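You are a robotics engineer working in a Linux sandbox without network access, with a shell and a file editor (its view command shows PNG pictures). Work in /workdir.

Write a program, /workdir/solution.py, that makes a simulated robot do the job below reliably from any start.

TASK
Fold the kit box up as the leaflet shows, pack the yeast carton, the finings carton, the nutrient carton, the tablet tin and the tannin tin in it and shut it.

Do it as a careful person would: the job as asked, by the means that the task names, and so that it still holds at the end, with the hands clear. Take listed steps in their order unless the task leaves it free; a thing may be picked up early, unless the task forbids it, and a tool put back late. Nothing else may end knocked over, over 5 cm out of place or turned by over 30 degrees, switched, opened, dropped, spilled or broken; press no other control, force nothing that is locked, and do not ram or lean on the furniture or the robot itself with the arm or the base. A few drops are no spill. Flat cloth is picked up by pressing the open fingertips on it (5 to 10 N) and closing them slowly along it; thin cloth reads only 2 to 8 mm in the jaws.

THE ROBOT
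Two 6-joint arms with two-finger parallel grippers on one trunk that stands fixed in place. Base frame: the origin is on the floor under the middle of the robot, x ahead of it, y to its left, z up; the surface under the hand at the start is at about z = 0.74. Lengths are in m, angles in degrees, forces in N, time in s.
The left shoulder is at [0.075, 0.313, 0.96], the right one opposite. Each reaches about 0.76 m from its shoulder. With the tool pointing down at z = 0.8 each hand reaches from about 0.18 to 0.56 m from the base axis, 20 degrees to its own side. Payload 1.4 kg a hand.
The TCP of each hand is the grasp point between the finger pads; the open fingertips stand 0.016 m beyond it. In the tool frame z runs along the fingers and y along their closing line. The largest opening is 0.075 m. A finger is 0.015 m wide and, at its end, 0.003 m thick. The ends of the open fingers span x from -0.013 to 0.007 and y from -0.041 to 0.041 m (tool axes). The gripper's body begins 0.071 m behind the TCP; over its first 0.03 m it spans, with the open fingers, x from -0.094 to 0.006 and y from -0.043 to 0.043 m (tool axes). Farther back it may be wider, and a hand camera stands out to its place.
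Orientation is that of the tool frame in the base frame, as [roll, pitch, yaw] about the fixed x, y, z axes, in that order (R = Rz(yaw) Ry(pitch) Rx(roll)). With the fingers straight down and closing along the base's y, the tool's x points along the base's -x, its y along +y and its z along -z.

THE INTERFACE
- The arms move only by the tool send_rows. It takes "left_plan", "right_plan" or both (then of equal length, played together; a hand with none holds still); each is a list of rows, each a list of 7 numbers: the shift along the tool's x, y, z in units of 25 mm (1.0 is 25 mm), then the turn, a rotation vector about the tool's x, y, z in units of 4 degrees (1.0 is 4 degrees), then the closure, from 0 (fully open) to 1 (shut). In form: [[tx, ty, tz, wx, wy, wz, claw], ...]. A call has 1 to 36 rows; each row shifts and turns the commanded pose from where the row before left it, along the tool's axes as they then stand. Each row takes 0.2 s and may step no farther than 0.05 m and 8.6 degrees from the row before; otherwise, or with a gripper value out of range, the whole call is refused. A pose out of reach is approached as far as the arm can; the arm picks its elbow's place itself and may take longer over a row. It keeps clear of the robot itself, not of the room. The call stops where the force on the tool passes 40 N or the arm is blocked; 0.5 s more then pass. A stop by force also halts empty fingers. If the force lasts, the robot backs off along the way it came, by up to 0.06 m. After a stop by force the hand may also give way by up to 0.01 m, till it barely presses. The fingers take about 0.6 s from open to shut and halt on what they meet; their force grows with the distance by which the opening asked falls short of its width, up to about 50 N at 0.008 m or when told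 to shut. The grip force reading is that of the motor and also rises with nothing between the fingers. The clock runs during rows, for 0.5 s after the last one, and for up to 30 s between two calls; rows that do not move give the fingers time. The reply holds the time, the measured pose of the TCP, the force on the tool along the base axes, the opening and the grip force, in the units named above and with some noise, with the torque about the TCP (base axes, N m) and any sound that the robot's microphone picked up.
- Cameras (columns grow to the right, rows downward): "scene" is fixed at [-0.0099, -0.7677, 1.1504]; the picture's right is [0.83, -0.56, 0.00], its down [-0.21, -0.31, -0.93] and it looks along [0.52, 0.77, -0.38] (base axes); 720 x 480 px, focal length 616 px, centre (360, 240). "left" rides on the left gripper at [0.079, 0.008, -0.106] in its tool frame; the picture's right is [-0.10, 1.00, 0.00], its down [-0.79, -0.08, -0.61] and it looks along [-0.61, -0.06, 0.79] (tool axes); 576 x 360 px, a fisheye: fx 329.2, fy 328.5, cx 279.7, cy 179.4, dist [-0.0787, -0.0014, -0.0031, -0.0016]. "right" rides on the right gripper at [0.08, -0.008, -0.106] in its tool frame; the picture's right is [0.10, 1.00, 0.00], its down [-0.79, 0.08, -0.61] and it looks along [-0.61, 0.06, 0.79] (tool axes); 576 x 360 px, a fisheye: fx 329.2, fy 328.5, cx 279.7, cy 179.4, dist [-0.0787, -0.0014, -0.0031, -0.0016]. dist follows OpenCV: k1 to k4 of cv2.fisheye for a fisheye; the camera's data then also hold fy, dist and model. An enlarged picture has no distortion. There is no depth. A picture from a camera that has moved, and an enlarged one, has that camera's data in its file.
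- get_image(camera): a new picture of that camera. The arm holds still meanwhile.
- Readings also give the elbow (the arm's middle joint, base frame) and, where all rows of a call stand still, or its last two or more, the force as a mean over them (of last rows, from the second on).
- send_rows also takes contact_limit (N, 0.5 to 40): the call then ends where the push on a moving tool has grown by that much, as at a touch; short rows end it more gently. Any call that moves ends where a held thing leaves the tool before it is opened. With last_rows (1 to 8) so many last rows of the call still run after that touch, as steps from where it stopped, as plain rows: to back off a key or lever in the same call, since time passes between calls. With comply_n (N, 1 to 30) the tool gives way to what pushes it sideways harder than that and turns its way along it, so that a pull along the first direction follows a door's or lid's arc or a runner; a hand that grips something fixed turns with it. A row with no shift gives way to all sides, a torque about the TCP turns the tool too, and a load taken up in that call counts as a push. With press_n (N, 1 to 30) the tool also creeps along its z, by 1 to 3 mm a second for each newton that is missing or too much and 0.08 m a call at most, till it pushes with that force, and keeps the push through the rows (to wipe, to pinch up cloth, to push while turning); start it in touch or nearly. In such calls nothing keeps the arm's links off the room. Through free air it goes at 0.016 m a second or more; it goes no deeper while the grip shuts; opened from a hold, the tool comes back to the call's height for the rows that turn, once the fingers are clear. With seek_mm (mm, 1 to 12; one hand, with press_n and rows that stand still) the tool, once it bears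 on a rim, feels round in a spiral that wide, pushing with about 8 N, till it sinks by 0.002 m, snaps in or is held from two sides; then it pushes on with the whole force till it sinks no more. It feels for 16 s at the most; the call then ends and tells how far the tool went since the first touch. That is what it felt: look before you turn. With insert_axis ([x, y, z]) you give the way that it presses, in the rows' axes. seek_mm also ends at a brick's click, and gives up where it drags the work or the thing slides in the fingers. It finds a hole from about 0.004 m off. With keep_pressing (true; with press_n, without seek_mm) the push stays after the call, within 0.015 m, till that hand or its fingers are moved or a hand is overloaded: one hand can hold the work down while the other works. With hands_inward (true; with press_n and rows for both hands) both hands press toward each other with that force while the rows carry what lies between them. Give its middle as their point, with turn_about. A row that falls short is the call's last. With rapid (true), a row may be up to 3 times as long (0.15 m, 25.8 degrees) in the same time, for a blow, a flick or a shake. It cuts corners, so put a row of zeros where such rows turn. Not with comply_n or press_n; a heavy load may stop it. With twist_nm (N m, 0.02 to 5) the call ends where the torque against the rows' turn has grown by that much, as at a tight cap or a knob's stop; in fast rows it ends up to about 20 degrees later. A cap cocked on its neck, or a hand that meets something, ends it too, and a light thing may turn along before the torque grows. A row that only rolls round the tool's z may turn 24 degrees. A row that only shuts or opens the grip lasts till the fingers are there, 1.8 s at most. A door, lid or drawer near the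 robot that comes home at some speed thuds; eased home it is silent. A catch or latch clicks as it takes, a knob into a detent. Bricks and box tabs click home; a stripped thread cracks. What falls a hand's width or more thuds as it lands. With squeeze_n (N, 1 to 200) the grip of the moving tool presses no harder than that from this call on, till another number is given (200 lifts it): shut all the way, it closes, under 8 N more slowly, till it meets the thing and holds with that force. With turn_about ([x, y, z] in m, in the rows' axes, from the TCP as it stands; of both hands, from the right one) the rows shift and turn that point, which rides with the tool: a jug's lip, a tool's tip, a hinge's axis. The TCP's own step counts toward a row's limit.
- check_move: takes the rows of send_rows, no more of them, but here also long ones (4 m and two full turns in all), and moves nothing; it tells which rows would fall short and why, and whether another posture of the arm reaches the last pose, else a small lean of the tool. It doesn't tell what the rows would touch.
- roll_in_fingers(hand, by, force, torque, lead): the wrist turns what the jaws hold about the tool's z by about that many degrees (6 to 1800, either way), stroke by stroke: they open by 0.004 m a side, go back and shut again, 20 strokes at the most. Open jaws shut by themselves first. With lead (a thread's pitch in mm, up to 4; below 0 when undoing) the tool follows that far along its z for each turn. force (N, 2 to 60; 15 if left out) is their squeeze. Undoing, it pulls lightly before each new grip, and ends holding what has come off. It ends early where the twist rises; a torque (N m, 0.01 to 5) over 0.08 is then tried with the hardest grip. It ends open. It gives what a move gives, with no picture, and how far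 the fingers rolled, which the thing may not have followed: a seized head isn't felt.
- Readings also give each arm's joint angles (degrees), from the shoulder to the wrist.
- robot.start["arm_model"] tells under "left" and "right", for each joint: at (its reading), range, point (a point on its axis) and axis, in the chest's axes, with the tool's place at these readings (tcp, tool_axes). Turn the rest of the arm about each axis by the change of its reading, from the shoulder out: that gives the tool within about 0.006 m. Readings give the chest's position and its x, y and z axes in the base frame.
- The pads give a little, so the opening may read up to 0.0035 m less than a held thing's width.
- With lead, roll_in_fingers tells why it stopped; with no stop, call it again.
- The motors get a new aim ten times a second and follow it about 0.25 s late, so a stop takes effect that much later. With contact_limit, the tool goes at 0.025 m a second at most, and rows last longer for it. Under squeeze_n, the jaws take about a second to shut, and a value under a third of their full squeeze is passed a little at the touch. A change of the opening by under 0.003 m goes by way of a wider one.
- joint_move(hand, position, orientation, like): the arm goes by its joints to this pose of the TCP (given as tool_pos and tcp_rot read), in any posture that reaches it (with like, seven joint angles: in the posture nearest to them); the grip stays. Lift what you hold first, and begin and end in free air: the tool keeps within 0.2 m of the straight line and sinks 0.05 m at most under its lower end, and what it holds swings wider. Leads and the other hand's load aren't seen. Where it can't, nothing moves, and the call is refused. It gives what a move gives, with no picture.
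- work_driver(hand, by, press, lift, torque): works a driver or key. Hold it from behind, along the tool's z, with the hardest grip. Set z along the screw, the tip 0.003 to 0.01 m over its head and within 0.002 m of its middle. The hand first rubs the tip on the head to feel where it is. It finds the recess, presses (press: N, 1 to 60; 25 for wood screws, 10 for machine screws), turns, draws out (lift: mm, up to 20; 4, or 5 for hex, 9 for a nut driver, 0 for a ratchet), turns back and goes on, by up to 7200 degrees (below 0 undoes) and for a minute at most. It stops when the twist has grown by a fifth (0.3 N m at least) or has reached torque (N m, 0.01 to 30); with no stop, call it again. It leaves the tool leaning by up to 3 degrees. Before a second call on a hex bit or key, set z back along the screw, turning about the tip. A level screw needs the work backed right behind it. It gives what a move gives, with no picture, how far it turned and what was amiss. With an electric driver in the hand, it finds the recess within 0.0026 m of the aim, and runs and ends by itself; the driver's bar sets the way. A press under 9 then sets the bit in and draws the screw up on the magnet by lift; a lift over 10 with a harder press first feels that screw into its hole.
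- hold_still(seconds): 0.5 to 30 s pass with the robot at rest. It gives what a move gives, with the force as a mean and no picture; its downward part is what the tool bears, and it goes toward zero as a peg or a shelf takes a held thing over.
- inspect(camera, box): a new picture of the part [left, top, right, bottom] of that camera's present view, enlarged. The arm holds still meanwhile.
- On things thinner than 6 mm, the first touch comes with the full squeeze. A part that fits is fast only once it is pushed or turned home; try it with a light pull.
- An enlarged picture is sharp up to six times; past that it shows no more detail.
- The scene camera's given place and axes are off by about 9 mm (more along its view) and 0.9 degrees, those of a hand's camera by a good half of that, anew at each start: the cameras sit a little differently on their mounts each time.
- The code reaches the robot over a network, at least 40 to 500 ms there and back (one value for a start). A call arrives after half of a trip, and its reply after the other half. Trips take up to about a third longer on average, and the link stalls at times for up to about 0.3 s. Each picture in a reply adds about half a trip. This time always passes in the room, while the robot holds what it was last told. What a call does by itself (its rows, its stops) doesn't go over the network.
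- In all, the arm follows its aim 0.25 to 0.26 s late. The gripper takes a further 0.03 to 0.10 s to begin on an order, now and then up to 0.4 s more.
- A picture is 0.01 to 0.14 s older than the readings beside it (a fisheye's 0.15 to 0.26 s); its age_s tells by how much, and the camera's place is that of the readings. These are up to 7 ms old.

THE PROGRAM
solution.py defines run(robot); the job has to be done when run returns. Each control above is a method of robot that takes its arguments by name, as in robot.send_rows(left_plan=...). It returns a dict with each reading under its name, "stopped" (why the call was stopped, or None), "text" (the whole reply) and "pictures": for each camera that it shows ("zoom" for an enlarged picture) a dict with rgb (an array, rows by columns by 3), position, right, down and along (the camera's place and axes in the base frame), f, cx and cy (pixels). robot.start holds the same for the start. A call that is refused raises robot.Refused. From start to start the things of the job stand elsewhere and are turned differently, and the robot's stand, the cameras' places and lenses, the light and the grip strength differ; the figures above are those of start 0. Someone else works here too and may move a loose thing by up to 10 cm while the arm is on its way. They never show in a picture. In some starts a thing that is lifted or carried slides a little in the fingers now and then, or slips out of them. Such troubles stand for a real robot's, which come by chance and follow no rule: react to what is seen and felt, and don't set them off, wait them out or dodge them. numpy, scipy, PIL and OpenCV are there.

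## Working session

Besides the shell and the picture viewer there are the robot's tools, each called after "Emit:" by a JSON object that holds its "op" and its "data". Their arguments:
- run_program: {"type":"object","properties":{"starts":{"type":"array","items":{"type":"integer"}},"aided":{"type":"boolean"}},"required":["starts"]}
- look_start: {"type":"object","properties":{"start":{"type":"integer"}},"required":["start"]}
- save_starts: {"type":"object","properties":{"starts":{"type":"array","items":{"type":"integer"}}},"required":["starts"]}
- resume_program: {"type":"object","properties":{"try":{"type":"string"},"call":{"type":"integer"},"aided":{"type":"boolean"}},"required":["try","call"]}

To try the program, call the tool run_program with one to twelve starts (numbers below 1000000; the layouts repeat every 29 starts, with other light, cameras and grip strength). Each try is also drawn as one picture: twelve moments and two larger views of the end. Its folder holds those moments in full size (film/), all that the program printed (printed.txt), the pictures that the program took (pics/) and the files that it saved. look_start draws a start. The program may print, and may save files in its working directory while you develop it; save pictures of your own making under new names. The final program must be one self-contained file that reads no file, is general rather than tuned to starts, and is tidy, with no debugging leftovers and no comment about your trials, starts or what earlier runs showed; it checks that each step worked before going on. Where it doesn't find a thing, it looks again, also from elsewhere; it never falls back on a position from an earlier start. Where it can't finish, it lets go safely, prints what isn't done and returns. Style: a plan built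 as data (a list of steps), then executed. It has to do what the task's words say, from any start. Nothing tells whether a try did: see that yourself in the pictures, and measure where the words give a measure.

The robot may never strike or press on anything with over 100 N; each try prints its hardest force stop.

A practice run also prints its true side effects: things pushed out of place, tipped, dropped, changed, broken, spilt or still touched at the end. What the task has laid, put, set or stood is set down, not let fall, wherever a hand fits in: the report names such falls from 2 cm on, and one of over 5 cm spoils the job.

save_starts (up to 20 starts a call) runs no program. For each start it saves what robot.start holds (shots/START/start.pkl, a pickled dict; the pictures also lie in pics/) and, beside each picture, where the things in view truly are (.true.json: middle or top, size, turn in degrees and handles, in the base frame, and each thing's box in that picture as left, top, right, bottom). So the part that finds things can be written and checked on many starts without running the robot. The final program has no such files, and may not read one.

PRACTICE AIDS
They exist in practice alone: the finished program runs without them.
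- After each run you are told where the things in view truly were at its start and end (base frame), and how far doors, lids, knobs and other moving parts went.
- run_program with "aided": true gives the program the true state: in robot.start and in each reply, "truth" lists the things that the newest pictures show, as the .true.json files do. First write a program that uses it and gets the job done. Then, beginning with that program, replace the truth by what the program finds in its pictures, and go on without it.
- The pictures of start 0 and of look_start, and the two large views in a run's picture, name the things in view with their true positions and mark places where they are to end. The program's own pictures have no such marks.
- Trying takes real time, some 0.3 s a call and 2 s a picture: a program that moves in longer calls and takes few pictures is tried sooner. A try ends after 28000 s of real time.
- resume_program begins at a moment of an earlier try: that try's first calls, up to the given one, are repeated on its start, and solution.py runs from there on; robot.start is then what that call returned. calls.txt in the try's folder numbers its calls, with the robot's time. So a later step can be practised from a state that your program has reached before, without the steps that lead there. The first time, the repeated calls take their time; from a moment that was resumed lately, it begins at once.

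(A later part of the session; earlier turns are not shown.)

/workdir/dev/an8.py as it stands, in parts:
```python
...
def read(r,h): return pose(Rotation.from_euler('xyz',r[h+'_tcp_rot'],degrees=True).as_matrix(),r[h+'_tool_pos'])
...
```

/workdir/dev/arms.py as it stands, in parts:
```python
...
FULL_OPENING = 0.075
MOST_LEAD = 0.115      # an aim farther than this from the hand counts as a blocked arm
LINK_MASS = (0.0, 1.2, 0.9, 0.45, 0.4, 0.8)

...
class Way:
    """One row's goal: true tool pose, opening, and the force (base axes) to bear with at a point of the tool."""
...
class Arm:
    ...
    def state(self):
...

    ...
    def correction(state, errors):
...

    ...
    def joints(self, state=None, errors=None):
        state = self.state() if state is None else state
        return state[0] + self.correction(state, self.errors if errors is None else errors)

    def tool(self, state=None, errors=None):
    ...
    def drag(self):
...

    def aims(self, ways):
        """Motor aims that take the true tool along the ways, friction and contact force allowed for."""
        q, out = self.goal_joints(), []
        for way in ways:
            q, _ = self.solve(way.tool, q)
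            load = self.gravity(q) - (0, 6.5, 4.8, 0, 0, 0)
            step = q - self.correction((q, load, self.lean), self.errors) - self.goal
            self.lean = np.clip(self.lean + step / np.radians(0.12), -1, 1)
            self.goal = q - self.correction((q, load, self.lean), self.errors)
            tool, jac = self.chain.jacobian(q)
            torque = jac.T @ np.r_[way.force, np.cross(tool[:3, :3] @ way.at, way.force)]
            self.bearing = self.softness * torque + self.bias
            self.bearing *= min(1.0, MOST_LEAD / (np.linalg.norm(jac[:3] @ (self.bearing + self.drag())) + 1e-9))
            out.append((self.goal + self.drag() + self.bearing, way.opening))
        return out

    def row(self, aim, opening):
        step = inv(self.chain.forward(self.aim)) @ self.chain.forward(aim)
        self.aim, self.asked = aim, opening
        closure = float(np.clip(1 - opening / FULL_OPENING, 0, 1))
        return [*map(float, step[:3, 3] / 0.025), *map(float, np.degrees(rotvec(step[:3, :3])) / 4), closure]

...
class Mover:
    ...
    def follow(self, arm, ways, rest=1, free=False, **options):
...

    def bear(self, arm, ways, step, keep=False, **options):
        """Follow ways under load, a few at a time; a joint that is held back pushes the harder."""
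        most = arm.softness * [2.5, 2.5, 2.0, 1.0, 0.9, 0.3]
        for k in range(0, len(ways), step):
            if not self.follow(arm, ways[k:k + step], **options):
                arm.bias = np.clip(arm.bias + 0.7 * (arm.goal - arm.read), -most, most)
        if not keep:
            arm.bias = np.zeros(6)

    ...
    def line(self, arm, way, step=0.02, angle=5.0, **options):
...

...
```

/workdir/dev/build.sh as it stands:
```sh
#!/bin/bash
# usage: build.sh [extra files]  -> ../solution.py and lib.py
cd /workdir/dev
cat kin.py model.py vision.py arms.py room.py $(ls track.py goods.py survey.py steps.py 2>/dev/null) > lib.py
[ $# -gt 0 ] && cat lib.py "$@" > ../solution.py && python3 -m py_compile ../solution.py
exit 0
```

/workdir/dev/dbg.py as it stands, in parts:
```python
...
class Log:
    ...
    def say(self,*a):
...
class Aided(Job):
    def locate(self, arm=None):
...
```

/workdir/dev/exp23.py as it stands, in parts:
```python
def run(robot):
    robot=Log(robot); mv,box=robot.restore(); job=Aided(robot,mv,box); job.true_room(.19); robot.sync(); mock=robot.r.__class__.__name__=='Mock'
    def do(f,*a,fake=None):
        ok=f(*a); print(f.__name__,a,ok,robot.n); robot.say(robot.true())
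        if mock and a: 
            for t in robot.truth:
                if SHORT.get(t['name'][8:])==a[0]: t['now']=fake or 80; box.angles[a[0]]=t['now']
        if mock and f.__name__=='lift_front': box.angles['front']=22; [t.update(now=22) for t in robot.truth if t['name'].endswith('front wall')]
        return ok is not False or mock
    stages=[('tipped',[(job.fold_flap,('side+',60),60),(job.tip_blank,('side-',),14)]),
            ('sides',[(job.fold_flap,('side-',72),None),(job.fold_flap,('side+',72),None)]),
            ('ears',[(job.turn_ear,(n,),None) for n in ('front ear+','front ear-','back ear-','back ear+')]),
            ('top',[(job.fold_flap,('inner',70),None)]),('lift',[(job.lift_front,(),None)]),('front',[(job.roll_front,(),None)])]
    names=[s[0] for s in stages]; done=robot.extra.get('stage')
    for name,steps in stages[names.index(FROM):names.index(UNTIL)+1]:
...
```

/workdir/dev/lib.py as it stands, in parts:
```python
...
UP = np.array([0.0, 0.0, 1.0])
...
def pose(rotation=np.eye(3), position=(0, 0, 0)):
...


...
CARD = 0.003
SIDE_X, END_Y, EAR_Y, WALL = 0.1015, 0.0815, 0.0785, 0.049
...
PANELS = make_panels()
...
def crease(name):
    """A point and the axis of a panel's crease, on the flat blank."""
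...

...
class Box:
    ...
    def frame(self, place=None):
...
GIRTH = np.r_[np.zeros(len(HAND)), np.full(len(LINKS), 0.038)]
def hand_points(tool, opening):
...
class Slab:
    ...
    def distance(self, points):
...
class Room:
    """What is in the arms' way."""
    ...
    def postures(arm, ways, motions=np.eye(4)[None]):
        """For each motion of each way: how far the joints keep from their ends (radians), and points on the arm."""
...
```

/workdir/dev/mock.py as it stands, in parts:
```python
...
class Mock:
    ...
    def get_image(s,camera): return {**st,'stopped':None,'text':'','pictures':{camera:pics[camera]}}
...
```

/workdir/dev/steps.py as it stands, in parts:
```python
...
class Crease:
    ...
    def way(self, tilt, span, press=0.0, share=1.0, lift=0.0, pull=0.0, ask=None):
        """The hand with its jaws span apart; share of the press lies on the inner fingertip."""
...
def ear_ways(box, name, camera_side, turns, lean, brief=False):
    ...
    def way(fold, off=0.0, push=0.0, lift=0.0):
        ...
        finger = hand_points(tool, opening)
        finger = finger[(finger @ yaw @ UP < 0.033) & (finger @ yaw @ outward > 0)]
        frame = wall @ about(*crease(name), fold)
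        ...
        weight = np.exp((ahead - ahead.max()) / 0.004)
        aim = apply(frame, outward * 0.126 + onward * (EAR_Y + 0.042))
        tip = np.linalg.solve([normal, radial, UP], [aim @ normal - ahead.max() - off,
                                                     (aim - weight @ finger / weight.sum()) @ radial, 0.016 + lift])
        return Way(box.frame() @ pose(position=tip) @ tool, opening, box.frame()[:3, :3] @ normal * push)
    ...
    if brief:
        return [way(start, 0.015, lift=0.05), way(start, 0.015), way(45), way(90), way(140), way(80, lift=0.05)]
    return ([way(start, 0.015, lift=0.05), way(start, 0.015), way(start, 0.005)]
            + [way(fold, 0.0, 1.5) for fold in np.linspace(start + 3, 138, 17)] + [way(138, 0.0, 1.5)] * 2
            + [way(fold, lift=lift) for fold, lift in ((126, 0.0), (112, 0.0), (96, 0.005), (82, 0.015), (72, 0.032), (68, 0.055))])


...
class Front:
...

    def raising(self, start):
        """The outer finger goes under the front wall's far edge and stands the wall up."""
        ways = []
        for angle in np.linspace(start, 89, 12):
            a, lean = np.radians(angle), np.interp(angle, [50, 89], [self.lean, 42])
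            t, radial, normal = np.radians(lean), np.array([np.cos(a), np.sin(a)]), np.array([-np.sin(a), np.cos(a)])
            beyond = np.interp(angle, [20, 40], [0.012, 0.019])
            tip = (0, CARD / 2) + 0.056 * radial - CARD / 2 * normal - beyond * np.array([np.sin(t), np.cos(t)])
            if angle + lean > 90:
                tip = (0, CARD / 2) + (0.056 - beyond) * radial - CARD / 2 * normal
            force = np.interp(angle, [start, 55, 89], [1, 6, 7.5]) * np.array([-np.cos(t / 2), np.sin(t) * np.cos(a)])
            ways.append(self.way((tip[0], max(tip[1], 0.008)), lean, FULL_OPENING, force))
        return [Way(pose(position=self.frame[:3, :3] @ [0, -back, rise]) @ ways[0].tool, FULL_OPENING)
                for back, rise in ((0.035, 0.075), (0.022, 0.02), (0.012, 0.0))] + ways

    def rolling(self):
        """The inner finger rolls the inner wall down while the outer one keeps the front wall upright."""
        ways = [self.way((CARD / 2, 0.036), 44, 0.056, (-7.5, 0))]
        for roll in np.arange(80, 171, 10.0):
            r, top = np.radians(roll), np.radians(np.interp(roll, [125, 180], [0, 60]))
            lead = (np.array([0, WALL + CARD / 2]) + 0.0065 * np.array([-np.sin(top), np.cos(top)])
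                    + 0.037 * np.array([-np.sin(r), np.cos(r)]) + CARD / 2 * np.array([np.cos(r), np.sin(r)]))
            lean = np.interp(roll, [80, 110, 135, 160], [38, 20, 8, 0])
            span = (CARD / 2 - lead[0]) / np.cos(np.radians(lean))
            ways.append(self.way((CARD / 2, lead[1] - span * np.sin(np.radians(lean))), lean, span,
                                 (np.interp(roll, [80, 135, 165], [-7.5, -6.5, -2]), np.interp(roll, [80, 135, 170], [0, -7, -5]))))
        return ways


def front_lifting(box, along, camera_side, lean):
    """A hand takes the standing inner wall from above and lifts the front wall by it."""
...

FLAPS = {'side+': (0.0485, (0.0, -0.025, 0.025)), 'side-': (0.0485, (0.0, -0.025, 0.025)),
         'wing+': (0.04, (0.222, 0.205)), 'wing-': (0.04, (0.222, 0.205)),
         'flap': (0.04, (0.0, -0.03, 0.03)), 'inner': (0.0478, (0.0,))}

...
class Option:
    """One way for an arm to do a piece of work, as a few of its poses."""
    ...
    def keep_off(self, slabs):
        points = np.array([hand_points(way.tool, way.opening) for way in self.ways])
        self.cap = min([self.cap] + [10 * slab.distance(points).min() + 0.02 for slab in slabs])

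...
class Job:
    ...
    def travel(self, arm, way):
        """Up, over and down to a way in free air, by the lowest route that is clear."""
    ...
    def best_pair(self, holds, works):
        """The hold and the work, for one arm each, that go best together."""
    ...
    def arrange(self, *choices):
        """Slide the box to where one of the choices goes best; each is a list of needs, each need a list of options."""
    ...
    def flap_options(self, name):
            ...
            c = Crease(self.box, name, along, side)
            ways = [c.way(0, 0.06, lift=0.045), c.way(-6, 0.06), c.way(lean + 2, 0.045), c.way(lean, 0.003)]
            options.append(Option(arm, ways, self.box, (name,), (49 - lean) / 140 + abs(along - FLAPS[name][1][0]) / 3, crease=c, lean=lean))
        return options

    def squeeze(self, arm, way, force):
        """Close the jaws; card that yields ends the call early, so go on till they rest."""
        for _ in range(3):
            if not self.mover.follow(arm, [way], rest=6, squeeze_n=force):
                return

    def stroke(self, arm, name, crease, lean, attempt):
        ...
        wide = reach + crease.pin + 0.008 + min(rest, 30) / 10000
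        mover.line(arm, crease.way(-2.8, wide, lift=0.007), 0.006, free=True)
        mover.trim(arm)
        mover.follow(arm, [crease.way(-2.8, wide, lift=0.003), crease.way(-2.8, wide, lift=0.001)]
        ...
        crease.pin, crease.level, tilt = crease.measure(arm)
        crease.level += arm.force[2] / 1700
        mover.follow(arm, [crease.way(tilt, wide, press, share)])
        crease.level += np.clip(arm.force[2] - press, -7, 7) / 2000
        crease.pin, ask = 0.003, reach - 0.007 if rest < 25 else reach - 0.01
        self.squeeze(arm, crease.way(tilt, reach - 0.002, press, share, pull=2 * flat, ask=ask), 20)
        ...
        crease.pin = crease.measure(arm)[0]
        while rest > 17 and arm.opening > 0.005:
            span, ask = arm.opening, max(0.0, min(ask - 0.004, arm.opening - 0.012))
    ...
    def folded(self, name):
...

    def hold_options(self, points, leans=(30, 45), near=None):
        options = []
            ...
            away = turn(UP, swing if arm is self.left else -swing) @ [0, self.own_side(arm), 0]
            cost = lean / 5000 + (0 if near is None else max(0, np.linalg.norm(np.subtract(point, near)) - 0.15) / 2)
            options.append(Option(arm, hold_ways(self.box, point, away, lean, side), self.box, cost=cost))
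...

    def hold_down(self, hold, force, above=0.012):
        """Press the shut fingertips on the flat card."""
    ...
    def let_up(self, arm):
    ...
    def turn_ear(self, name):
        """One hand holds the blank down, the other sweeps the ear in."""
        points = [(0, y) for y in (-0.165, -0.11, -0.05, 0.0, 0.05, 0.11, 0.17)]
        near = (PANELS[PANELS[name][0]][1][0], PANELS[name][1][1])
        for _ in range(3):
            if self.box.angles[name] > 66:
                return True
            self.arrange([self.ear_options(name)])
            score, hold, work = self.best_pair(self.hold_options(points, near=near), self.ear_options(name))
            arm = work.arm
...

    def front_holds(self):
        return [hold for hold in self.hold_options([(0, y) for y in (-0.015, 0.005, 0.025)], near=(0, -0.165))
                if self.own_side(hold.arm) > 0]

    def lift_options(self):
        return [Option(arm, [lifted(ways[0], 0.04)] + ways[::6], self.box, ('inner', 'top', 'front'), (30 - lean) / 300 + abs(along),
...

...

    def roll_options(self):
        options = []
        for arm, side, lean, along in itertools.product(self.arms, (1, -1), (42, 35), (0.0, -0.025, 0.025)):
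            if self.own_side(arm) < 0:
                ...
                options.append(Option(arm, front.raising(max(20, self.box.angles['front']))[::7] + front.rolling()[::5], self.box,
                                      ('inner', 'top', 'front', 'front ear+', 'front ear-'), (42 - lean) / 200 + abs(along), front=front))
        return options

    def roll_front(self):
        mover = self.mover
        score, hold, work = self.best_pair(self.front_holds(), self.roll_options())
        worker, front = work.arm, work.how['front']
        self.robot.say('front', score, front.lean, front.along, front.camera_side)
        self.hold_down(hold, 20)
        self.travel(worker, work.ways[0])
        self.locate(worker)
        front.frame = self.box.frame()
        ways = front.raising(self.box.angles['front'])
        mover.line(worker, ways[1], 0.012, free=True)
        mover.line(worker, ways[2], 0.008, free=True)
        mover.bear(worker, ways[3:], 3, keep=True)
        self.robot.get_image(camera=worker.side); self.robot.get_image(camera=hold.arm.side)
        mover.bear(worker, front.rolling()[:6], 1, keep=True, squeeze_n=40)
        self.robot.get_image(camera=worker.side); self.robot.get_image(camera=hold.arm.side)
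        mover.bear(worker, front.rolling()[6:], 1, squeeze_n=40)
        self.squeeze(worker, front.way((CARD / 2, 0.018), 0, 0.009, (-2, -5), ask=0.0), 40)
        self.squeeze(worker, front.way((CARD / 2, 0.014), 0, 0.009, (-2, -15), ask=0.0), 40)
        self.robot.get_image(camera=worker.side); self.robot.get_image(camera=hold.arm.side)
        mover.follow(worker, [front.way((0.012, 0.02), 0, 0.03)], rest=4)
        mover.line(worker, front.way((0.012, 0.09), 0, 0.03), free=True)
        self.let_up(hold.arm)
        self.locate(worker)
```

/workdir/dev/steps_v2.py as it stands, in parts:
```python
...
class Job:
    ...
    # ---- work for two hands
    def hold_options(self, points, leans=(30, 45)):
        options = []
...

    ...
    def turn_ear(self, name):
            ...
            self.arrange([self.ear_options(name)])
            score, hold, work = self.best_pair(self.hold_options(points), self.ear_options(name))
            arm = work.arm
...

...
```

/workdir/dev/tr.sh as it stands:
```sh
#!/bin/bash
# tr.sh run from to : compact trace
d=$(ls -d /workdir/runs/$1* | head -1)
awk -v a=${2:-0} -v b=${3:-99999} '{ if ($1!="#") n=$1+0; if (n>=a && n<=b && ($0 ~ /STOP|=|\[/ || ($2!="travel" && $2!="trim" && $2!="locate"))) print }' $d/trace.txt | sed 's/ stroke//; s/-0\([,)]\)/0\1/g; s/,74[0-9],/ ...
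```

```bash
cd /workdir/dev; python3 - <<'E'
s=open('arms.py').read()
s=s.replace("LINK_MASS =","FLEX = np.radians([0.02, 0.055, 0.03, 0.25, 0.2, 0.0])      # what the joints give, unseen by the motors, for each N m\nLINK_MASS =")
s=s.replace("""        state = self.state() if state is None else state
        return state[0] + self.correction(state, self.errors if errors is None else errors)
""","""        if state is None:
            return self.joints(self.state()) - self.flex()
        return state[0] + self.correction(state, self.errors if errors is None else errors)

    def flex(self):
        return FLEX * (self.aim - self.read - self.drag()) / self.softness
""")
s=s.replace("self.bearing = self.softness * torque + self.bias","self.bearing = (self.softness + FLEX) * torque + self.bias")
s=s.replace("0.7 * (arm.goal - arm.read), -most","0.7 * (arm.goal - arm.read + arm.flex()), -most")
s=s.replace("""    def row(self, aim, opening):""","""    def rebase(self, way):
        \"\"\"Take this way as the present goal; the joints rest, so their friction is as it was.\"\"\"
        lean = self.lean
        self.aims([way])
        self.lean = lean

    def row(self, aim, opening):""")
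open('arms.py','w').write(s)
s=open('steps.py').read()
s=s.replace("""        crease.level += arm.force[2] / 1700
        mover.follow(arm, [crease.way(tilt, wide, press, share)])
        crease.level += np.clip(arm.force[2] - press, -7, 7) / 2000
""","""        arm.rebase(crease.way(tilt, wide))
        mover.follow(arm, [crease.way(tilt, wide, press, share)])
""")
s=s.replace("""        finger = finger[(finger @ yaw @ UP < 0.033) &""","""        lift += np.interp(fold, [70, 110], [0, 0.012])
        finger = finger[(finger @ yaw @ UP < (0.033 if fold < 95 else 0.02)) &""")
s=s.replace("np.linspace(start + 3, 138, 17)] + [way(138, 0.0, 1.5)] * 2","np.linspace(start + 3, 125, 16)] + [way(125, 0.0, 1.5)] * 2")
s=s.replace("((126, 0.0), (112, 0.0), (96, 0.005), (82, 0.015), (72, 0.032), (68, 0.055))","((115, 0.0), (102, 0.0), (88, 0.005), (76, 0.015), (68, 0.032), (64, 0.055))")
s=s.replace("way(90), way(140), way(80, lift=0.05)","way(90), way(128), way(70, lift=0.05)")
s=s.replace("if self.box.angles[name] > 66:\n                return True\n            self.arrange([self.ear","if self.box.angles[name] > 62:\n                return True\n            self.arrange([self.ear")
open('steps.py','w').write(s)
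s=open('exp23.py').read()
s=s.replace("('side-',72)","('side-',78)").replace("('side+',72)","('side+',78)")
open('exp23.py','w').write(s)
E
./ck.sh runs/037_start12 sides; ./build.sh dbg.py state.py exp23.py; python3 mock.py runs/037_start12 156 | tail -1
```

```text
resume at call 156
mock calls 353
```

Emit:
{"op": "resume_program", "data": {"try": "037_start12", "call": 156, "aided": true}}

```text
start 12: the program ran to its end; ended at 863 s after 239 calls; force stops 0; side effects: none; picture: runs/042_start12/film.png
truly, at the start (base frame, m): kit box middle [0.392, -0.08, 0.741], turned 173.0 degrees; yeast carton middle [0.502, 0.306, 0.754], turned -12.0 degrees; kit box inside top [0.392, -0.082, 0.743], turned 173.0 degrees; finings carton middle [0.528, 0.227, 0.755], turned -12.0 degrees; nutrient carton middle [0.472, 0.165, 0.755], turned -12.0 degrees; tablet tin middle [0.594, 0.287, 0.755], turned -12.0 degrees; tannin tin middle [0.564, 0.146, 0.755], turned -12.0 degrees; kit box right side middle [0.267, -0.064, 0.741], turned to 0.0 degrees (shut 90.0, open 0.0); kit box right front ear middle [0.281, 0.042, 0.741], turned to -0.0 degrees (shut 90.0, open 0.0); kit box right back ear middle [0.254, -0.169, 0.741], turned to 0.0 degrees (shut 90.0, open 0.0); kit box front wall middle [0.406, 0.025, 0.741], turned to -0.0 degrees (shut 90.0, open 0.0); kit box wall top middle [0.409, 0.053, 0.741], turned to -0.0 degrees (shut 90.0, open 0.0); kit box inner wall middle [0.413, 0.08, 0.741], turned to -0.0 degrees (shut 90.0, open 0.0); kit box back wall middle [0.379, -0.186, 0.741], turned to -0.0 degrees (shut 90.0, open 0.0); kit box right lid wing middle [0.251, -0.274, 0.741], turned to 0.0 degrees (shut 90.0, open 0.0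); kit box left side middle [0.518, -0.096, 0.741], turned to 0.0 degrees (shut 90.0, open 0.0)
truly, at the end (base frame, m): kit box middle [0.395, -0.057, 0.741], turned -141.0 degrees; yeast carton middle [0.502, 0.306, 0.754], turned -12.0 degrees; kit box inside top [0.396, -0.058, 0.743], turned -141.0 degrees; finings carton middle [0.528, 0.227, 0.755], turned -12.0 degrees; nutrient carton middle [0.472, 0.165, 0.755], turned -12.0 degrees; tablet tin middle [0.594, 0.287, 0.755], turned -12.0 degrees; tannin tin middle [0.564, 0.146, 0.755], turned -12.0 degrees; kit box inner wall middle [0.335, 0.016, 0.804], turned to 79.7 degrees (shut 90.0, open 0.0); kit box wall top middle [0.325, 0.029, 0.785], turned to 1.5 degrees (shut 90.0, open 0.0); kit box front wall middle [0.335, 0.017, 0.762], turned to 56.5 degrees (shut 90.0, open 0.0); kit box left front ear middle [0.404, 0.06, 0.773], turned to 76.8 degrees (shut 90.0, open 0.0); kit box right side middle [0.311, -0.126, 0.765], turned to 73.9 degrees (shut 90.0, open 0.0); kit box right back ear middle [0.387, -0.18, 0.772], turned to 65.0 degrees (shut 90.0, open 0.0); kit box back wall middle [0.462, -0.139, 0.742], turned to 0.1 degrees (shut 90.0, open 0.0); kit box right front ear middle [0.279, -0.043, 0.773], turned to 77.4 degrees (shut 90.0, open 0.0); kit box left back ear middle [0.515, -0.071, 0.773], turned to 70.7 degrees (shut 90.0, open 0.0)
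truly, parts that move: kit box right side turns from 90 (shut) to 0 (open) degrees: 0 at the start, 0 to 140.4 on the way, 73.9 at the end; kit box right front ear turns from 90 (shut) to 0 (open) degrees: -0 at the start, -7.8 to 134 on the way, 77.4 at the end; kit box right back ear turns from 90 (shut) to 0 (open) degrees: 0 at the start, -7.9 to 119.7 on the way, 65 at the end; kit box front wall turns from 90 (shut) to 0 (open) degrees: -0 at the start, -0.5 to 98.3 on the way, 56.5 at the end; kit box wall top turns from 90 (shut) to 0 (open) degrees: -0 at the start, -1.3 to 9.5 on the way, 1.5 at the end; kit box inner wall turns from 90 (shut) to 0 (open) degrees: -0 at the start, -0 to 138.2 on the way, 79.7 at the end; kit box back wall turns from 90 (shut) to 0 (open) degrees: -0 at the start, -1.2 to 0.2 on the way, 0.1 at the end; kit box right lid wing turns from 90 (shut) to 0 (open) degrees: 0 at the start, 0 to 0.1 on the way, 0.1 at the end
fold_flap ('side-', 78) True 172
fold_flap ('side+', 78) True 212
CHECKPOINT sides call 212
turn_ear ('front ear+',) True 226
turn_ear ('front ear-',) True 253
turn_ear ('back ear-',) True 278
turn_ear ('back ear+',) True 304
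CHECKPOINT ears call 304
fold_flap ('inner', 70) True 335
CHECKPOINT top call 335
lift_front () True 361
CHECKPOINT lift call 361
roll_front () None 395
CHECKPOINT front call 395
```

```bash
cd /workdir/dev; grep '^# {' ../runs/042_start12/trace.txt | sed 's/ ear/e/g; s/front/f/g; s/back/b/g' | cut -c1-150; ./tr.sh 042 305 400 135 | grep -v '^# {'
```

```text
# {box: (387, -108, 741, -165.0, 0), side+: 57.7, be+: -0.4, side-: 79.1, wing-: 1.3, be-: -1.1, fe-: -1.1}
# {box: (375, -172, 741, -177.0, 0), side+: 81.7, side-: 71.2, wing-: 1.3, be-: -1.1, fe-: -1.1}
# {box: (375, -172, 742, -177.0, 0), side+: 80.2, fe+: 70.4, side-: 71.2, wing-: 1.3, be-: -1.1, fe-: -1.0}
# {box: (442, -185, 741, -148.0, 0), side+: 80.2, fe+: 69.9, side-: 68.7, wing-: 1.3, be-: -1.0, fe-: 64.5}
# {box: (404, -189, 741, -168.0, 0), side+: 78.7, fe+: 69.9, f: 0.4, side-: 68.3, flap: 1.3, wing-: 0.4, be-: 71.2, fe-: 64.3}
# {box: (403, -189, 742, -168.0, 0), side+: 65.3, fe+: 69.8, be+: 65.5, f: 0.4, side-: 68.3, flap: 1.3, wing-: 0.4, be-: 71.2, fe-: 64.3}
# {box: (399, -172, 742, -170.0, 0), side+: 66.3, fe+: 70.3, be+: 65.1, inner: 79.1, side-: 68.7, flap: 1.3, wing-: 0.4, be-: 70.7, fe-: 64.4}
# {box: (394, -55, 741, -140.0, 0), side+: 67.1, fe+: 70.2, be+: 65.1, f: 22.9, top: 0.6, inner: 66.2, side-: 68.0, flap: 1.3, wing-: 0.4, be-: 70.7, 
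# {box: (395, -57, 741, -141.0, 0), side+: 73.9, fe+: 77.4, be+: 65.0, f: 56.5, top: 1.5, inner: 79.7, side-: 72.9, flap: 1.3, wing-: 0.4, be-: 70.7, 
310 R(-9,-163,7) m(-10,0,-1) z(-1,3) F(3,2,0) o64.6 g0
313 R(-1,-163,3) m(-1,0,2) z(-1,3) F(2,2,17) o63.9 g0
314 R(-1,-163,3) m(-1,0,0) z(0,3) F(2,3,25) o64.1 g0
315 squeeze R(0,-160,2) m(-1,-4,-2) z(0,3) F(0,-4,20) o48.3 g16 box=403,-185,-168,0
316 R(-1,-152,22) m(-2,-1,-4) z(0,-47) F(1,-2,13) o43.2 g16 top=10 inner=41 fe-=60
317 R(-1,-160,15) m(-2,-1,-1) z(0,-27) F(-1,0,7) o42.3 g10 box=403,-187,-168,0 top=2 inner=28 fe-=58
318 R(0,-171,53) m(-1,-4,0) z(-1,0) F(3,2,0) o67.0 g0 inner=18 top=0
320 R(-6,-166,9) m(-6,-3,0) z(-1,2) F(0,0,0) o64.1 g0
323 R(-6,-166,3) m(-6,-3,2) z(-1,3) F(2,2,16) o63.9 g0
324 R(-5,-166,3) m(-6,0,0) z(-1,3) F(2,4,26) o63.8 g0
325 squeeze R(-5,-160,2) m(-5,-4,-1) z(-1,3) F(-1,-5,21) o44.2 g15 box=403,-184,-168,0
326 R(-4,-151,22) m(-5,0,-2) z(0,-48) F(0,-2,12) o40.0 g11 top=7 inner=63
327 squeeze R(-2,-149,26) m(-5,-2,8) z(1,-51) F(1,0,14) o31.8 g14 top=4 inner=74
328 squeeze R(-1,-146,30) m(-4,-3,15) z(1,-52) F(4,2,17) o24.0 g19 inner=84
329 squeeze R(-1,-134,31) m(-5,-2,19) z(2,-54) F(4,3,17) o14.0 g11 box=400,-177,-170,0 top=2 inner=108
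330 squeeze R(-2,-125,17) m(-7,-3,9) z(2,-52) F(1,-2,11) o3.1 g4 box=400,-172,-170,0 fe+=73 top=4 inner=137 fe-=73 STOP row 5 (right ha
331 squeeze R(-3,-123,17) m(-8,0,9) z(1,-52) F(0,-1,0) o2.7 g4 STOP row 2 (right hand): the held thing left
332 squeeze R(-2,-122,14) m(-7,0,5) z(1,-51) F(-4,1,8) o2.9 g7
333 R(-2,-139,15) m(-7,-15,11) z(-1,3) F(2,1,9) o3.2 g6 fe+=70 inner=87 fe-=64 top=0
334 R(10,-141,47) m(6,1,-5) z(1,2) F(-2,-2,-1) o27.3 g0 inner=79
# arrange [-0.27] [0.11] [  0. 120.   0.] 30.00
339 take_wall R(113,0,22) m(3,0,-1) z(-23,0) F(0,0,2) o30.0 g0
342 squeeze R(109,0,20) m(0,1,-2) z(-23,0) F(1,0,0) o2.7 g14 box=397,-173,-170,0
343 slide R(108,1,22) m(7,2,-3) z(-22,0) F(2,0,1) o2.5 g21 box=395,-60,-141,0 side+=68
344 trim R(107,0,22) m(4,0,-3) z(-23,0) F(3,0,0) o2.5 g20 box=394,-56,-140,0
345 leave_wal R(102,1,21) m(-2,-1,-1) z(-24,0) F(0,0,1) o30.6 g0
346 leave_wal R(126,0,68) m(1,-1,0) z(-24,0) F(-1,-1,-1) o30.6 g0
# lift 0.12 (0.0, 1, 18) [ -0. -15.   5.]
350 hold_down R(3,-17,3) m(3,-2,-2) z(-16,-24) F(-1,1,23) o0.0 g17 box=394,-55,-140,0
352 take_wall L(1,-143,27) m(1,-1,0) z(0,10) F(0,0,1) o30.0 g0
353 squeeze L(1,-140,27) m(1,2,0) z(0,11) F(0,0,1) o2.6 g16 inner=77
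354 bear L(1,-132,48) m(1,3,4) z(0,2) F(1,-2,-5) o2.5 g20 front=23 inner=64
355 bear L(1,-122,60) m(1,1,0) z(0,-8) F(1,-2,-4) o2.5 g20 front=37 inner=59
356 bear L(0,-106,69) m(0,0,-2) z(0,-18) F(1,-3,-7) o2.5 g20 front=51 inner=55 fe-=71
357 lift_fron L(0,-130,48) m(0,3,0) z(0,-1) F(1,3,0) o2.5 g20 front=24 inner=66 fe-=64
358 leave_wal L(-1,-130,48) m(-2,2,-1) z(0,-1) F(0,3,-1) o29.5 g0
359 leave_wal L(-1,-130,100) m(-1,1,2) z(0,-1) F(0,0,-1) o29.5 g0
360 let_up R(13,-2,67) m(0,0,-4) z(-16,-25) F(0,-1,-1) o0.0 g18
# front 0.14 42 -0.03 1
364 hold_down R(4,-15,4) m(4,0,-1) z(-24,-36) F(1,-1,22) o0.0 g17
367 roll_fron L(-26,-120,54) m(-1,-1,-3) z(0,41) F(-1,0,0) o74.5 g0
368 roll_fron L(-26,-110,37) m(-1,0,0) z(0,42) F(0,-1,1) o74.5 g0
369 bear L(-25,-83,47) m(0,6,3) z(0,43) F(0,-2,-2) o74.7 g0 front=37
370 bear L(-25,-76,53) m(0,2,-2) z(0,42) F(0,-4,-6) o75.1 g2 front=49 fe-=69
371 bear L(-25,-73,54) m(0,-5,-6) z(0,40) F(0,-6,-4) o75.1 g2 fe+=72 front=54 fe-=72
372 bear L(-25,-60,62) m(0,-4,-1) z(-1,41) F(1,-6,-4) o75.1 g3 fe+=84 front=78 fe-=84
373 roll_fron get_image
374 roll_fron get_image
375 bear L(-27,-58,64) m(-1,6,9) z(1,45) F(1,-5,-1) o58.0 g2 side+=69 fe+=104 front=93 inner=64 fe-=104
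376 bear L(-27,-58,59) m(-1,7,9) z(0,41) F(-1,-8,2) o48.2 g2 fe+=112 front=97 fe-=112
377 bear L(-26,-57,57) m(-2,9,12) z(-1,34) F(1,-9,5) o44.9 g0 top=2 inner=62
378 bear L(-25,-55,55) m(-1,11,13) z(0,28) F(-2,-13,14) o44.9 g16 side+=71 fe+=116 inner=70 side-=71 fe-=116
379 bear L(-25,-55,56) m(-1,11,17) z(0,23) F(-1,-12,14) o40.5 g6 fe-=118
380 bear L(-25,-55,57) m(-1,13,22) z(0,19) F(-1,-12,19) o36.2 g7 fe+=119 top=4 inner=72
381 roll_fron get_image box=395,-57,-141,0
382 roll_fron get_image side+=72
383 bear L(-25,-55,57) m(-1,15,26) z(0,14) F(-2,-13,22) o35.4 g22 fe+=121 side-=74 fe-=121
384 bear L(-26,-56,57) m(-2,16,30) z(-1,10) F(-1,-10,23) o33.0 g26 side+=74 inner=75
385 bear L(-26,-60,58) m(-2,14,34) z(0,6) F(-1,-8,25) o24.5 g0 fe+=127 top=7 side-=75 fe-=124
386 bear L(-26,-60,58) m(-2,16,37) z(0,4) F(-1,-7,25) o21.7 g15
387 bear L(-25,-62,57) m(-1,17,39) z(-1,4) F(-1,-4,26) o16.2 g13
388 squeeze L(-26,-67,58) m(-2,15,40) z(0,4) F(-1,-4,19) o0.0 g8 fe+=129 fe-=128
389 squeeze L(-25,-68,55) m(-1,13,41) z(0,3) F(0,-6,32) o0.0 g8 front=98
390 roll_fron get_image
391 roll_fron get_image
392 roll_fron L(-26,-54,59) m(-2,28,40) z(1,6) F(-1,-1,13) o29.7 g0 fe+=118 front=96 top=4 side-=74 fe-=119
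393 roll_fron L(-26,-81,83) m(-2,0,-6) z(0,-1) F(-1,1,-2) o30.0 g0 fe+=77 front=56 top=2 inner=80 fe-=77
394 let_up R(19,6,63) m(1,-1,-5) z(-23,-38) F(1,-1,-2) o0.0 g17
```

```bash
cd /workdir/dev; ls ../runs/042_start12/pics | tail -9; python3 mont.py 3 480 $(ls ../runs/042_start12/pics/*.png | tail -8)
```

```text
437_left.png
438_right.json
438_right.png
446_left.json
446_left.png
447_right.json
447_right.png
451_left.json
451_left.png
```

```bash
cd /workdir/dev; python3 mont.py 3 480 $(ls ../runs/042_start12/pics/*.png | tail -8); ls ../runs/042_start12/pics/*.png | tail -8 | xargs -n1 basename | tr '\n' ' '
```

```text
421_left.png 428_left.png 429_right.png 437_left.png 438_right.png 446_left.png 447_right.png 451_left.png 
```

View /workdir/pics/m.png

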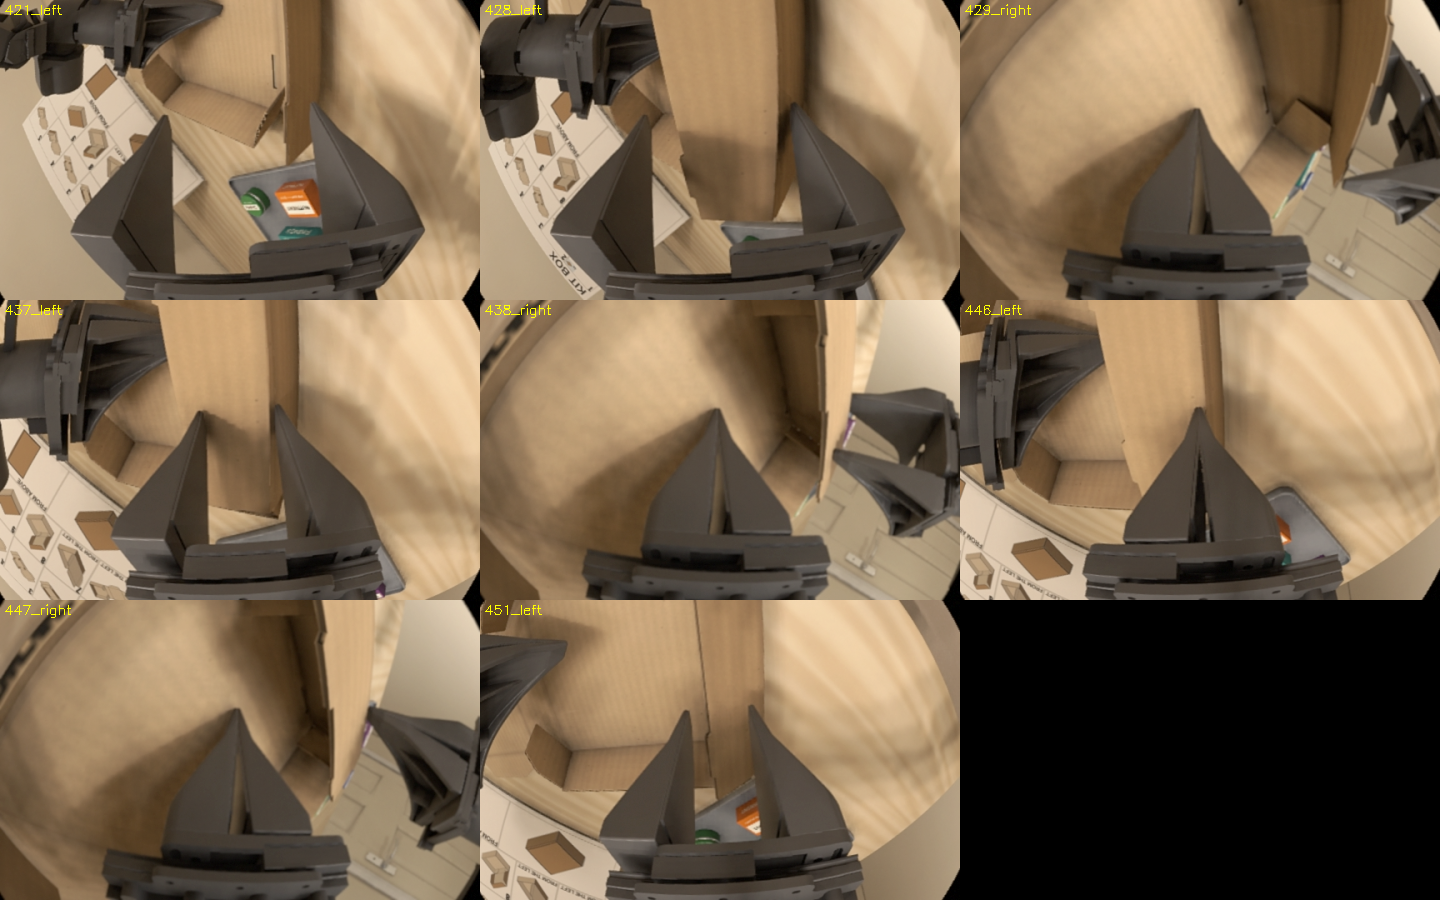

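```bash
cd /workdir/dev; ./tr.sh 042 160 304 128 | grep -v '^# {' | grep -E '=|^#' | grep -v hold_down
```

```text
166 squeeze R(-104,1,1) m(9,1,0) z(5,0) F(-2,-2,15) o20.9 g3 side-=70
167 R(-101,1,12) m(-1,1,0) z(-50,0) F(3,0,14) o18.5 g0 side-=121
168 squeeze R(-99,-1,7) m(-3,-1,0) z(-51,0) F(0,0,12) o7.1 g0 box=369,-116,-165,0 side-=134
169 squeeze R(-97,-2,6) m(-5,-1,0) z(-51,0) F(1,0,13) o2.5 g28 side-=140 be-=-12 fe-=-12
170 R(-102,1,7) m(-23,-2,6) z(1,1) F(3,0,8) o2.5 g27 box=387,-107,-165,0 side-=90 be-=-1 fe-=-1
171 R(-103,3,45) m(2,0,-5) z(1,0) F(-4,-1,0) o26.4 g0 side-=79
# side+ right 42 [0.09] [101.5   0.    0. ] [-0. -1. -0.]
182 squeeze R(106,1,4) m(-5,0,0) z(-2,0) F(2,0,15) o18.5 g0 box=385,-108,-165,0 side+=70
183 R(101,1,11) m(-2,1,-2) z(41,1) F(5,0,8) o15.9 g0 side+=114
184 squeeze R(97,1,8) m(-3,1,-1) z(43,0) F(4,-1,7) o3.7 g2 box=388,-108,-165,0 side+=130
185 R(101,1,4) m(7,3,0) z(-4,0) F(0,1,8) o3.6 g1 box=384,-111,-165,0 side+=84
186 R(108,-1,56) m(-7,-1,3) z(-1,0) F(-1,-1,-2) o27.8 g0 box=394,-108,-166,0 side+=74
# arrange [0.07] [0.12] [-20. -60.   0.] -10.00
194 squeeze R(107,-1,24) m(-4,1,1) z(-16,0) F(0,0,-1) o2.2 g59 box=397,-109,-166,0
195 slide R(107,-1,25) m(0,2,-1) z(-16,0) F(-1,-1,-2) o2.6 g20 box=373,-169,-175,0
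196 trim R(105,1,27) m(-2,1,1) z(-16,0) F(-1,0,-2) o2.6 g20 box=374,-172,-177,1
197 leave_wal R(104,-2,22) m(-4,0,-1) z(-16,0) F(0,1,1) o30.5 g0 box=374,-172,-177,0
# side+ right 49 [0.12] [101.5  25.    0. ] [-0. -1. -0.]
207 overfold R(74,27,21) m(2,2,0) z(50,0) F(5,0,16) o41.3 g0 side+=119
208 squeeze R(70,27,16) m(3,2,1) z(51,1) F(4,-1,19) o24.5 g1 side+=139 fe+=-6 be+=-6 side-=72
209 squeeze R(85,28,19) m(22,3,10) z(46,0) F(0,-1,19) o15.5 g1 side+=131 fe+=-1 be+=-1 STOP row 6 (right hand): the held thing l
210 squeeze R(80,29,11) m(16,4,2) z(44,1) F(7,0,17) o13.8 g8 side+=140 fe+=-8 be+=-8
211 overfold R(111,24,56) m(-3,-1,-7) z(-1,0) F(-1,0,0) o75.0 g0 side+=82 fe+=0 be+=0
# front ear+ right 0.15 (-1, (0, 90), np.float64(20.0)) [   0. -165.    5.]
222 turn_ear R(63,-113,20) m(-14,-8,4) z(-6,-22) F(2,0,0) o34.1 g1 side+=90 fe+=34
223 turn_ear R(71,-44,20) m(8,1,-8) z(-2,-20) F(-2,-2,-1) o34.1 g0 side+=83 fe+=134
224 turn_ear R(72,-94,69) m(-7,-3,-2) z(-5,-20) F(-1,0,-2) o33.7 g0 side+=80 fe+=70
# front ear- right 0.15 (1, (0, 90), np.float64(20.0)) [  -0. -165.    5.]
236 turn_ear R(-67,-118,11) m(8,-1,-5) z(5,-20) F(0,-1,0) o34.3 g1 side-=82 fe-=33
237 turn_ear R(-31,-63,26) m(-6,-5,-2) z(-8,-20) F(1,-1,0) o33.4 g0 box=442,-187,-148,0 side-=90 fe-=104
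238 turn_ear R(-69,-97,67) m(-2,-1,-4) z(-8,-19) F(0,0,-2) o32.9 g0 side-=69 fe-=54
239 let_up L(-15,-195,77) m(-4,0,4) z(3,34) F(1,1,0) o0.1 g0 box=442,-185,-147,0
# front ear- left 0.13 (1, (0, 90), np.float64(-20.0)) [-0. -0.  5.]
249 turn_ear L(-58,-68,20) m(0,8,3) z(3,21) F(2,-4,0) o33.9 g1 fe-=78
250 turn_ear L(-65,-34,29) m(-4,4,1) z(2,21) F(2,-5,0) o33.9 g0 fe-=123
251 turn_ear L(-80,-83,68) m(-4,1,-2) z(3,20) F(1,1,-1) o33.9 g0 fe-=64
# arrange [-0.29] [0.15] [-40.   0.   0.] -20.00
261 squeeze R(104,-3,21) m(1,-2,-2) z(-10,0) F(-2,0,-1) o2.9 g15 box=440,-187,-148,0
262 slide R(105,-3,22) m(-5,-1,-5) z(-11,0) F(-2,0,-1) o2.6 g20 box=407,-186,-168,0 side+=78
263 trim R(104,-3,26) m(-1,1,0) z(-10,0) F(0,1,-2) o2.6 g20 box=402,-190,-168,1
264 leave_wal R(95,-6,21) m(-9,-1,-3) z(-12,0) F(0,0,1) o30.4 g0 box=402,-190,-168,0
# back ear- right 0.14 (1, (0, 90), np.float64(0.0)) [ -0. -50.   5.]
274 turn_ear R(-70,114,16) m(2,1,0) z(3,0) F(-3,1,-1) o33.5 g0 be-=28
275 turn_ear R(-68,42,27) m(-7,2,0) z(1,0) F(3,1,0) o33.5 g0 box=404,-189,-168,0 side-=73 be-=134
276 turn_ear R(-85,86,72) m(-7,-2,1) z(1,0) F(3,0,0) o33.5 g0 side-=68 be-=71
# back ear+ right 0.14 (-1, (0, 90), np.float64(20.0)) [ -0. -50.   5.]
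287 turn_ear R(57,105,20) m(-12,5,4) z(-5,-19) F(2,0,1) o33.8 g0 side+=81 be+=45
288 turn_ear R(65,42,22) m(2,2,-6) z(-3,-20) F(-2,2,-1) o33.8 g1 side+=63 be+=120
289 turn_ear R(61,85,72) m(-9,3,1) z(-5,-19) F(1,-1,-2) o33.4 g0 side+=65 be+=58
# back ear+ right 0.15 (-1, (0, 90), np.float64(20.0)) [ -0. -50.   5.]
300 turn_ear R(57,72,12) m(-4,0,-7) z(-4,-21) F(-2,2,-1) o33.4 g0 side+=67 be+=72
301 turn_ear R(63,40,22) m(-3,0,-6) z(-3,-21) F(-2,2,-2) o33.7 g0 side+=61 be+=118
302 turn_ear R(80,81,68) m(-6,-1,-2) z(-4,-20) F(-1,1,-1) o33.6 g0 side+=65 be+=66
# arrange [0.09] [0.09] [0. 0. 0.] 0.00
# inner right 49 [0.09] [   0. -137.    0.] [1. 0. 0.]
```

```bash
cd /workdir/dev; python3 - <<'E'
s=open('steps.py').read()
# ears
s=s.replace("""        lift += np.interp(fold, [70, 110], [0, 0.012])
        finger = finger[(finger @ yaw @ UP < (0.033 if fold < 95 else 0.02)) &""","""        radius, height = np.interp(fold, [0, 50, 125], [0.043, 0.038, 0.05]), np.interp(fold, [0, 50, 125], [0.016, 0.021, 0.015])
        finger = finger[(finger @ yaw @ UP < 0.033) &""")
s=s.replace("onward * (EAR_Y + 0.042))","onward * (EAR_Y + radius))").replace("@ radial, 0.016 + lift])","@ radial, height + lift])")
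s=s.replace("[way(fold, 0.0, 1.5) for fold in np.linspace(start + 3, 125, 16)] + [way(125, 0.0, 1.5)] * 2","[way(fold, 0.0, np.interp(fold - start, [0, 50], [0.5, 1.5])) for fold in np.linspace(start + 3, 127, 16)]\n            + [way(127, 0.0, 1.5)] * 2")
s=s.replace("((115, 0.0), (102, 0.0), (88, 0.005), (76, 0.015), (68, 0.032), (64, 0.055))","((110, 0.0), (92, 0.0), (74, 0.0), (58, 0.0), (54, 0.025), (54, 0.055))")
s=s.replace("way(70, lift=0.05)]","way(54, lift=0.05)]")
s=s.replace("""        points = [(0, y) for y in (-0.165, -0.11, -0.05, 0.0, 0.05, 0.11, 0.17)]
        near = (PANELS[PANELS[name][0]][1][0], PANELS[name][1][1])
""","""        points = [(0, y) for y in (-0.165, -0.11, -0.055, -0.025, 0.0, 0.025, 0.055, 0.11, 0.17)]
""")
s=s.replace("self.hold_options(points, near=near)","self.hold_options(points)")
s=s.replace("def hold_options(self, points, leans=(30, 45), near=None):","def hold_options(self, points, leans=(30, 45)):")
s=s.replace("cost = lean / 5000 + (0 if near is None else max(0, np.linalg.norm(np.subtract(point, near)) - 0.15) / 2)","cost = lean / 5000 + 0.15 * (abs(point[1]) > END_Y)")
s=s.replace("[(0, y) for y in (-0.015, 0.005, 0.025)], near=(0, -0.165))","[(0, y) for y in (-0.015, 0.005, 0.025)])")
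# option keeps the whole arm off the box
s=s.replace("""        points = np.array([hand_points(way.tool, way.opening) for way in self.ways])
        self.cap = min([self.cap] + [10 * slab.distance(points).min() + 0.02 for slab in slabs])""","""        points = Room.postures(self.arm, self.ways)[1]
        self.cap = min([self.cap] + [10 * (slab.distance(points) - GIRTH).min() + 0.02 for slab in slabs])""")
# front
a=s.index('    def raising(self, start)'); b=s.index('FLAPS = {')
s=s[:a]+'''    def raising(self, start):
        """The outer finger goes under the front wall's far edge and stands the wall up."""
        ways, t = [], np.radians(self.lean)
        for angle in np.linspace(start, 85, 13):
            a = np.radians(angle)
            radial, normal = np.array([np.cos(a), np.sin(a)]), np.array([-np.sin(a), np.cos(a)])
            tip = (0, CARD / 2) + 0.056 * radial - CARD / 2 * normal - 0.017 * (radial if a + t > np.pi / 2 else np.array([np.sin(t), np.cos(t)]))
            force = np.interp(angle, [start, 50, 85], [1, 6, 6.5]) * np.array([-np.sin(a + 0.15), np.cos(a + 0.15)])
            ways.append(self.way((tip[0], max(tip[1], 0.008)), self.lean, FULL_OPENING, force))
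        return [Way(pose(position=self.frame[:3, :3] @ [0, -back, rise]) @ ways[0].tool, FULL_OPENING)
                for back, rise in ((0.035, 0.075), (0.022, 0.02), (0.012, 0.0))] + ways

    def rolling(self):
        """The inner finger rolls the inner wall down; the outer one keeps the front wall just short of upright."""
        ways = []
        for roll in np.arange(60, 171, 10.0):
            r, top = np.radians(roll), np.radians(np.interp(roll, [125, 180], [0, 60]))
            lead = (np.array([0, WALL]) + 0.0065 * np.array([-np.sin(top), np.cos(top)]) + CARD / 2 * np.array([np.cos(r), np.sin(r)])
                    + np.interp(roll, [80, 130], [0.031, 0.035]) * np.array([-np.sin(r), np.cos(r)]))
            lean, short = np.interp(roll, [80, 110, 135, 160], [39, 20, 8, 0]), np.interp(roll, [80, 100, 130, 165], [5, 8, 8, 0])
            span = (CARD / 2 - lead[0]) / np.cos(np.radians(lean))
            height = lead[1] - span * np.sin(np.radians(lean))
            if roll < 80:
                height, span = 0.038, np.interp(roll, [60, 80], [0.062, 0.044])
            force = np.interp(roll, [80, 105, 135, 165], [-6, -3.5, -3, -2]), np.interp(roll, [80, 110, 135, 170], [0, -7, -8, -5])
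            ways.append(self.way((CARD / 2 + height * np.sin(np.radians(short)), CARD / 2 + height), lean + short, span, force))
        return ways


'''+s[b:]
s=s.replace("'inner': (0.0478, (0.0,))}","'inner': (0.0478, (0.0,)), 'front': (0.057, (0.0,))}")
s=s.replace("""            ways = [c.way(0, 0.06, lift=0.045), c.way(-6, 0.06), c.way(lean + 2, 0.045), c.way(lean, 0.003)]
            options.append(Option(arm, ways, self.box, (name,), (49 - lean) / 140""","""            ways = [c.way(0, 0.06, lift=0.045), c.way(-6, 0.06), c.way(lean + 2, 0.045), c.way(lean, 0.003)]
            if name == 'front':
                c.pin = -0.002
                ways = [c.way(0, FULL_OPENING, lift=0.06), c.way(-6, 0.06), c.way(lean + 2, 0.057)]
            elif self.folded(name) > 66:
                c.pin = 0.04
                ways[2:] = [c.way(lean + 2, 0.045), c.way(lean, 0.015)]
            touch = (name, 'top', 'inner', 'front ear+', 'front ear-') if name in ('front', 'inner') else (name,)
            options.append(Option(arm, ways, self.box, touch, (49 - lean) / 140""")
s=s.replace("""        mover.line(arm, crease.way(-2.8, wide, lift=0.007), 0.006, free=True)
""","""        if name == 'front':
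            crease.pin, wide = -0.002, FULL_OPENING
            mover.line(arm, crease.way(-2.8, wide, lift=0.03), free=True)
            crease.pin = 0.007
        mover.line(arm, crease.way(-2.8, wide, lift=0.007), 0.006, free=True)
""")
s=s.replace("while rest > 17 and arm.opening > 0.005:","while rest > 17 and name != 'front' and arm.opening > 0.005:")
a=s.index('    def lift_options(self)'); b=s.index('    def roll_options(')
s=s[:a]+s[b:]
s=s.replace("itertools.product(self.arms, (1, -1), (42, 35), (0.0, -0.025, 0.025))","itertools.product(self.arms, (1, -1), (43,), (0.0, -0.025, 0.025))").replace("(42 - lean) / 200 + abs(along), front=front","abs(along), front=front")
a=s.index('    def roll_front(')
s=s[:a]+'''    def roll_front(self):
        mover = self.mover
        self.arrange([self.front_holds(), self.roll_options()])
        score, hold, work = self.best_pair(self.front_holds(), self.roll_options())
        worker, front = work.arm, work.how['front']
        self.robot.say('front', score, front.lean, front.along, front.camera_side)
        self.hold_down(hold, 20)
        self.travel(worker, work.ways[0])
        self.locate(worker)
        front.frame = self.box.frame()
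        ways = front.raising(self.box.angles['front'])
        mover.line(worker, ways[1], 0.012, free=True)
        mover.line(worker, ways[2], 0.008, free=True)
        mover.bear(worker, ways[3:12], 3, keep=True)
        mover.bear(worker, ways[12:], 2, keep=True)
        mover.bear(worker, front.rolling()[:8], 1, keep=True, squeeze_n=40)
        self.robot.get_image(camera=worker.side); self.robot.get_image(camera=hold.arm.side)
        mover.bear(worker, front.rolling()[8:], 1, squeeze_n=40)
        self.squeeze(worker, front.way((CARD / 2, 0.02), 0, 0.009, (-2, -5), ask=0.0), 40)
        self.squeeze(worker, front.way((CARD / 2, 0.016), 0, 0.009, (-2, -15), ask=0.0), 40)
        self.robot.get_image(camera=worker.side); self.robot.get_image(camera=hold.arm.side)
        mover.follow(worker, [front.way((0.012, 0.02), 0, 0.03)], rest=4)
        mover.line(worker, front.way((0.012, 0.09), 0, 0.03), free=True)
        self.let_up(hold.arm)
        self.locate(worker)
'''
open('steps.py','w').write(s)
s=open('exp23.py').read()
s=s.replace("(job.lift_front,(),None)","(job.fold_flap,('front',16),22)").replace("('side-',78)","('side-',76)").replace("('side+',78)","('side+',76)")
open('exp23.py','w').write(s)
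E
./build.sh dbg.py state.py exp23.py; python3 mock.py runs/037_start12 156 | tail -1;  grep '^#' /tmp/mock/trace.txt | grep -v '{box' | awk '!s[$0]++' | cut -c1-170
```

```text
mock calls 400
# front ear+ left 0.14 (1, (0, 90), np.float64(-0.0)) [-0. 55.  5.]
# front ear- left 0.15 (1, (0, 90), np.float64(-20.0)) [-0. 25.  5.]
# back ear- right 0.16 (1, (0, 90), np.float64(0.0)) [ -0. -55.   5.]
# back ear+ right 0.15 (-1, (0, 90), np.float64(20.0)) [ -0. -55.   5.]
# inner right 49 [0.11] [   0. -137.    0.] [1. 0. 0.]
# front right 49 [0.11] [  0.  -81.5   0. ] [1. 0. 0.]
# front 0.10 43 0.00 1
```

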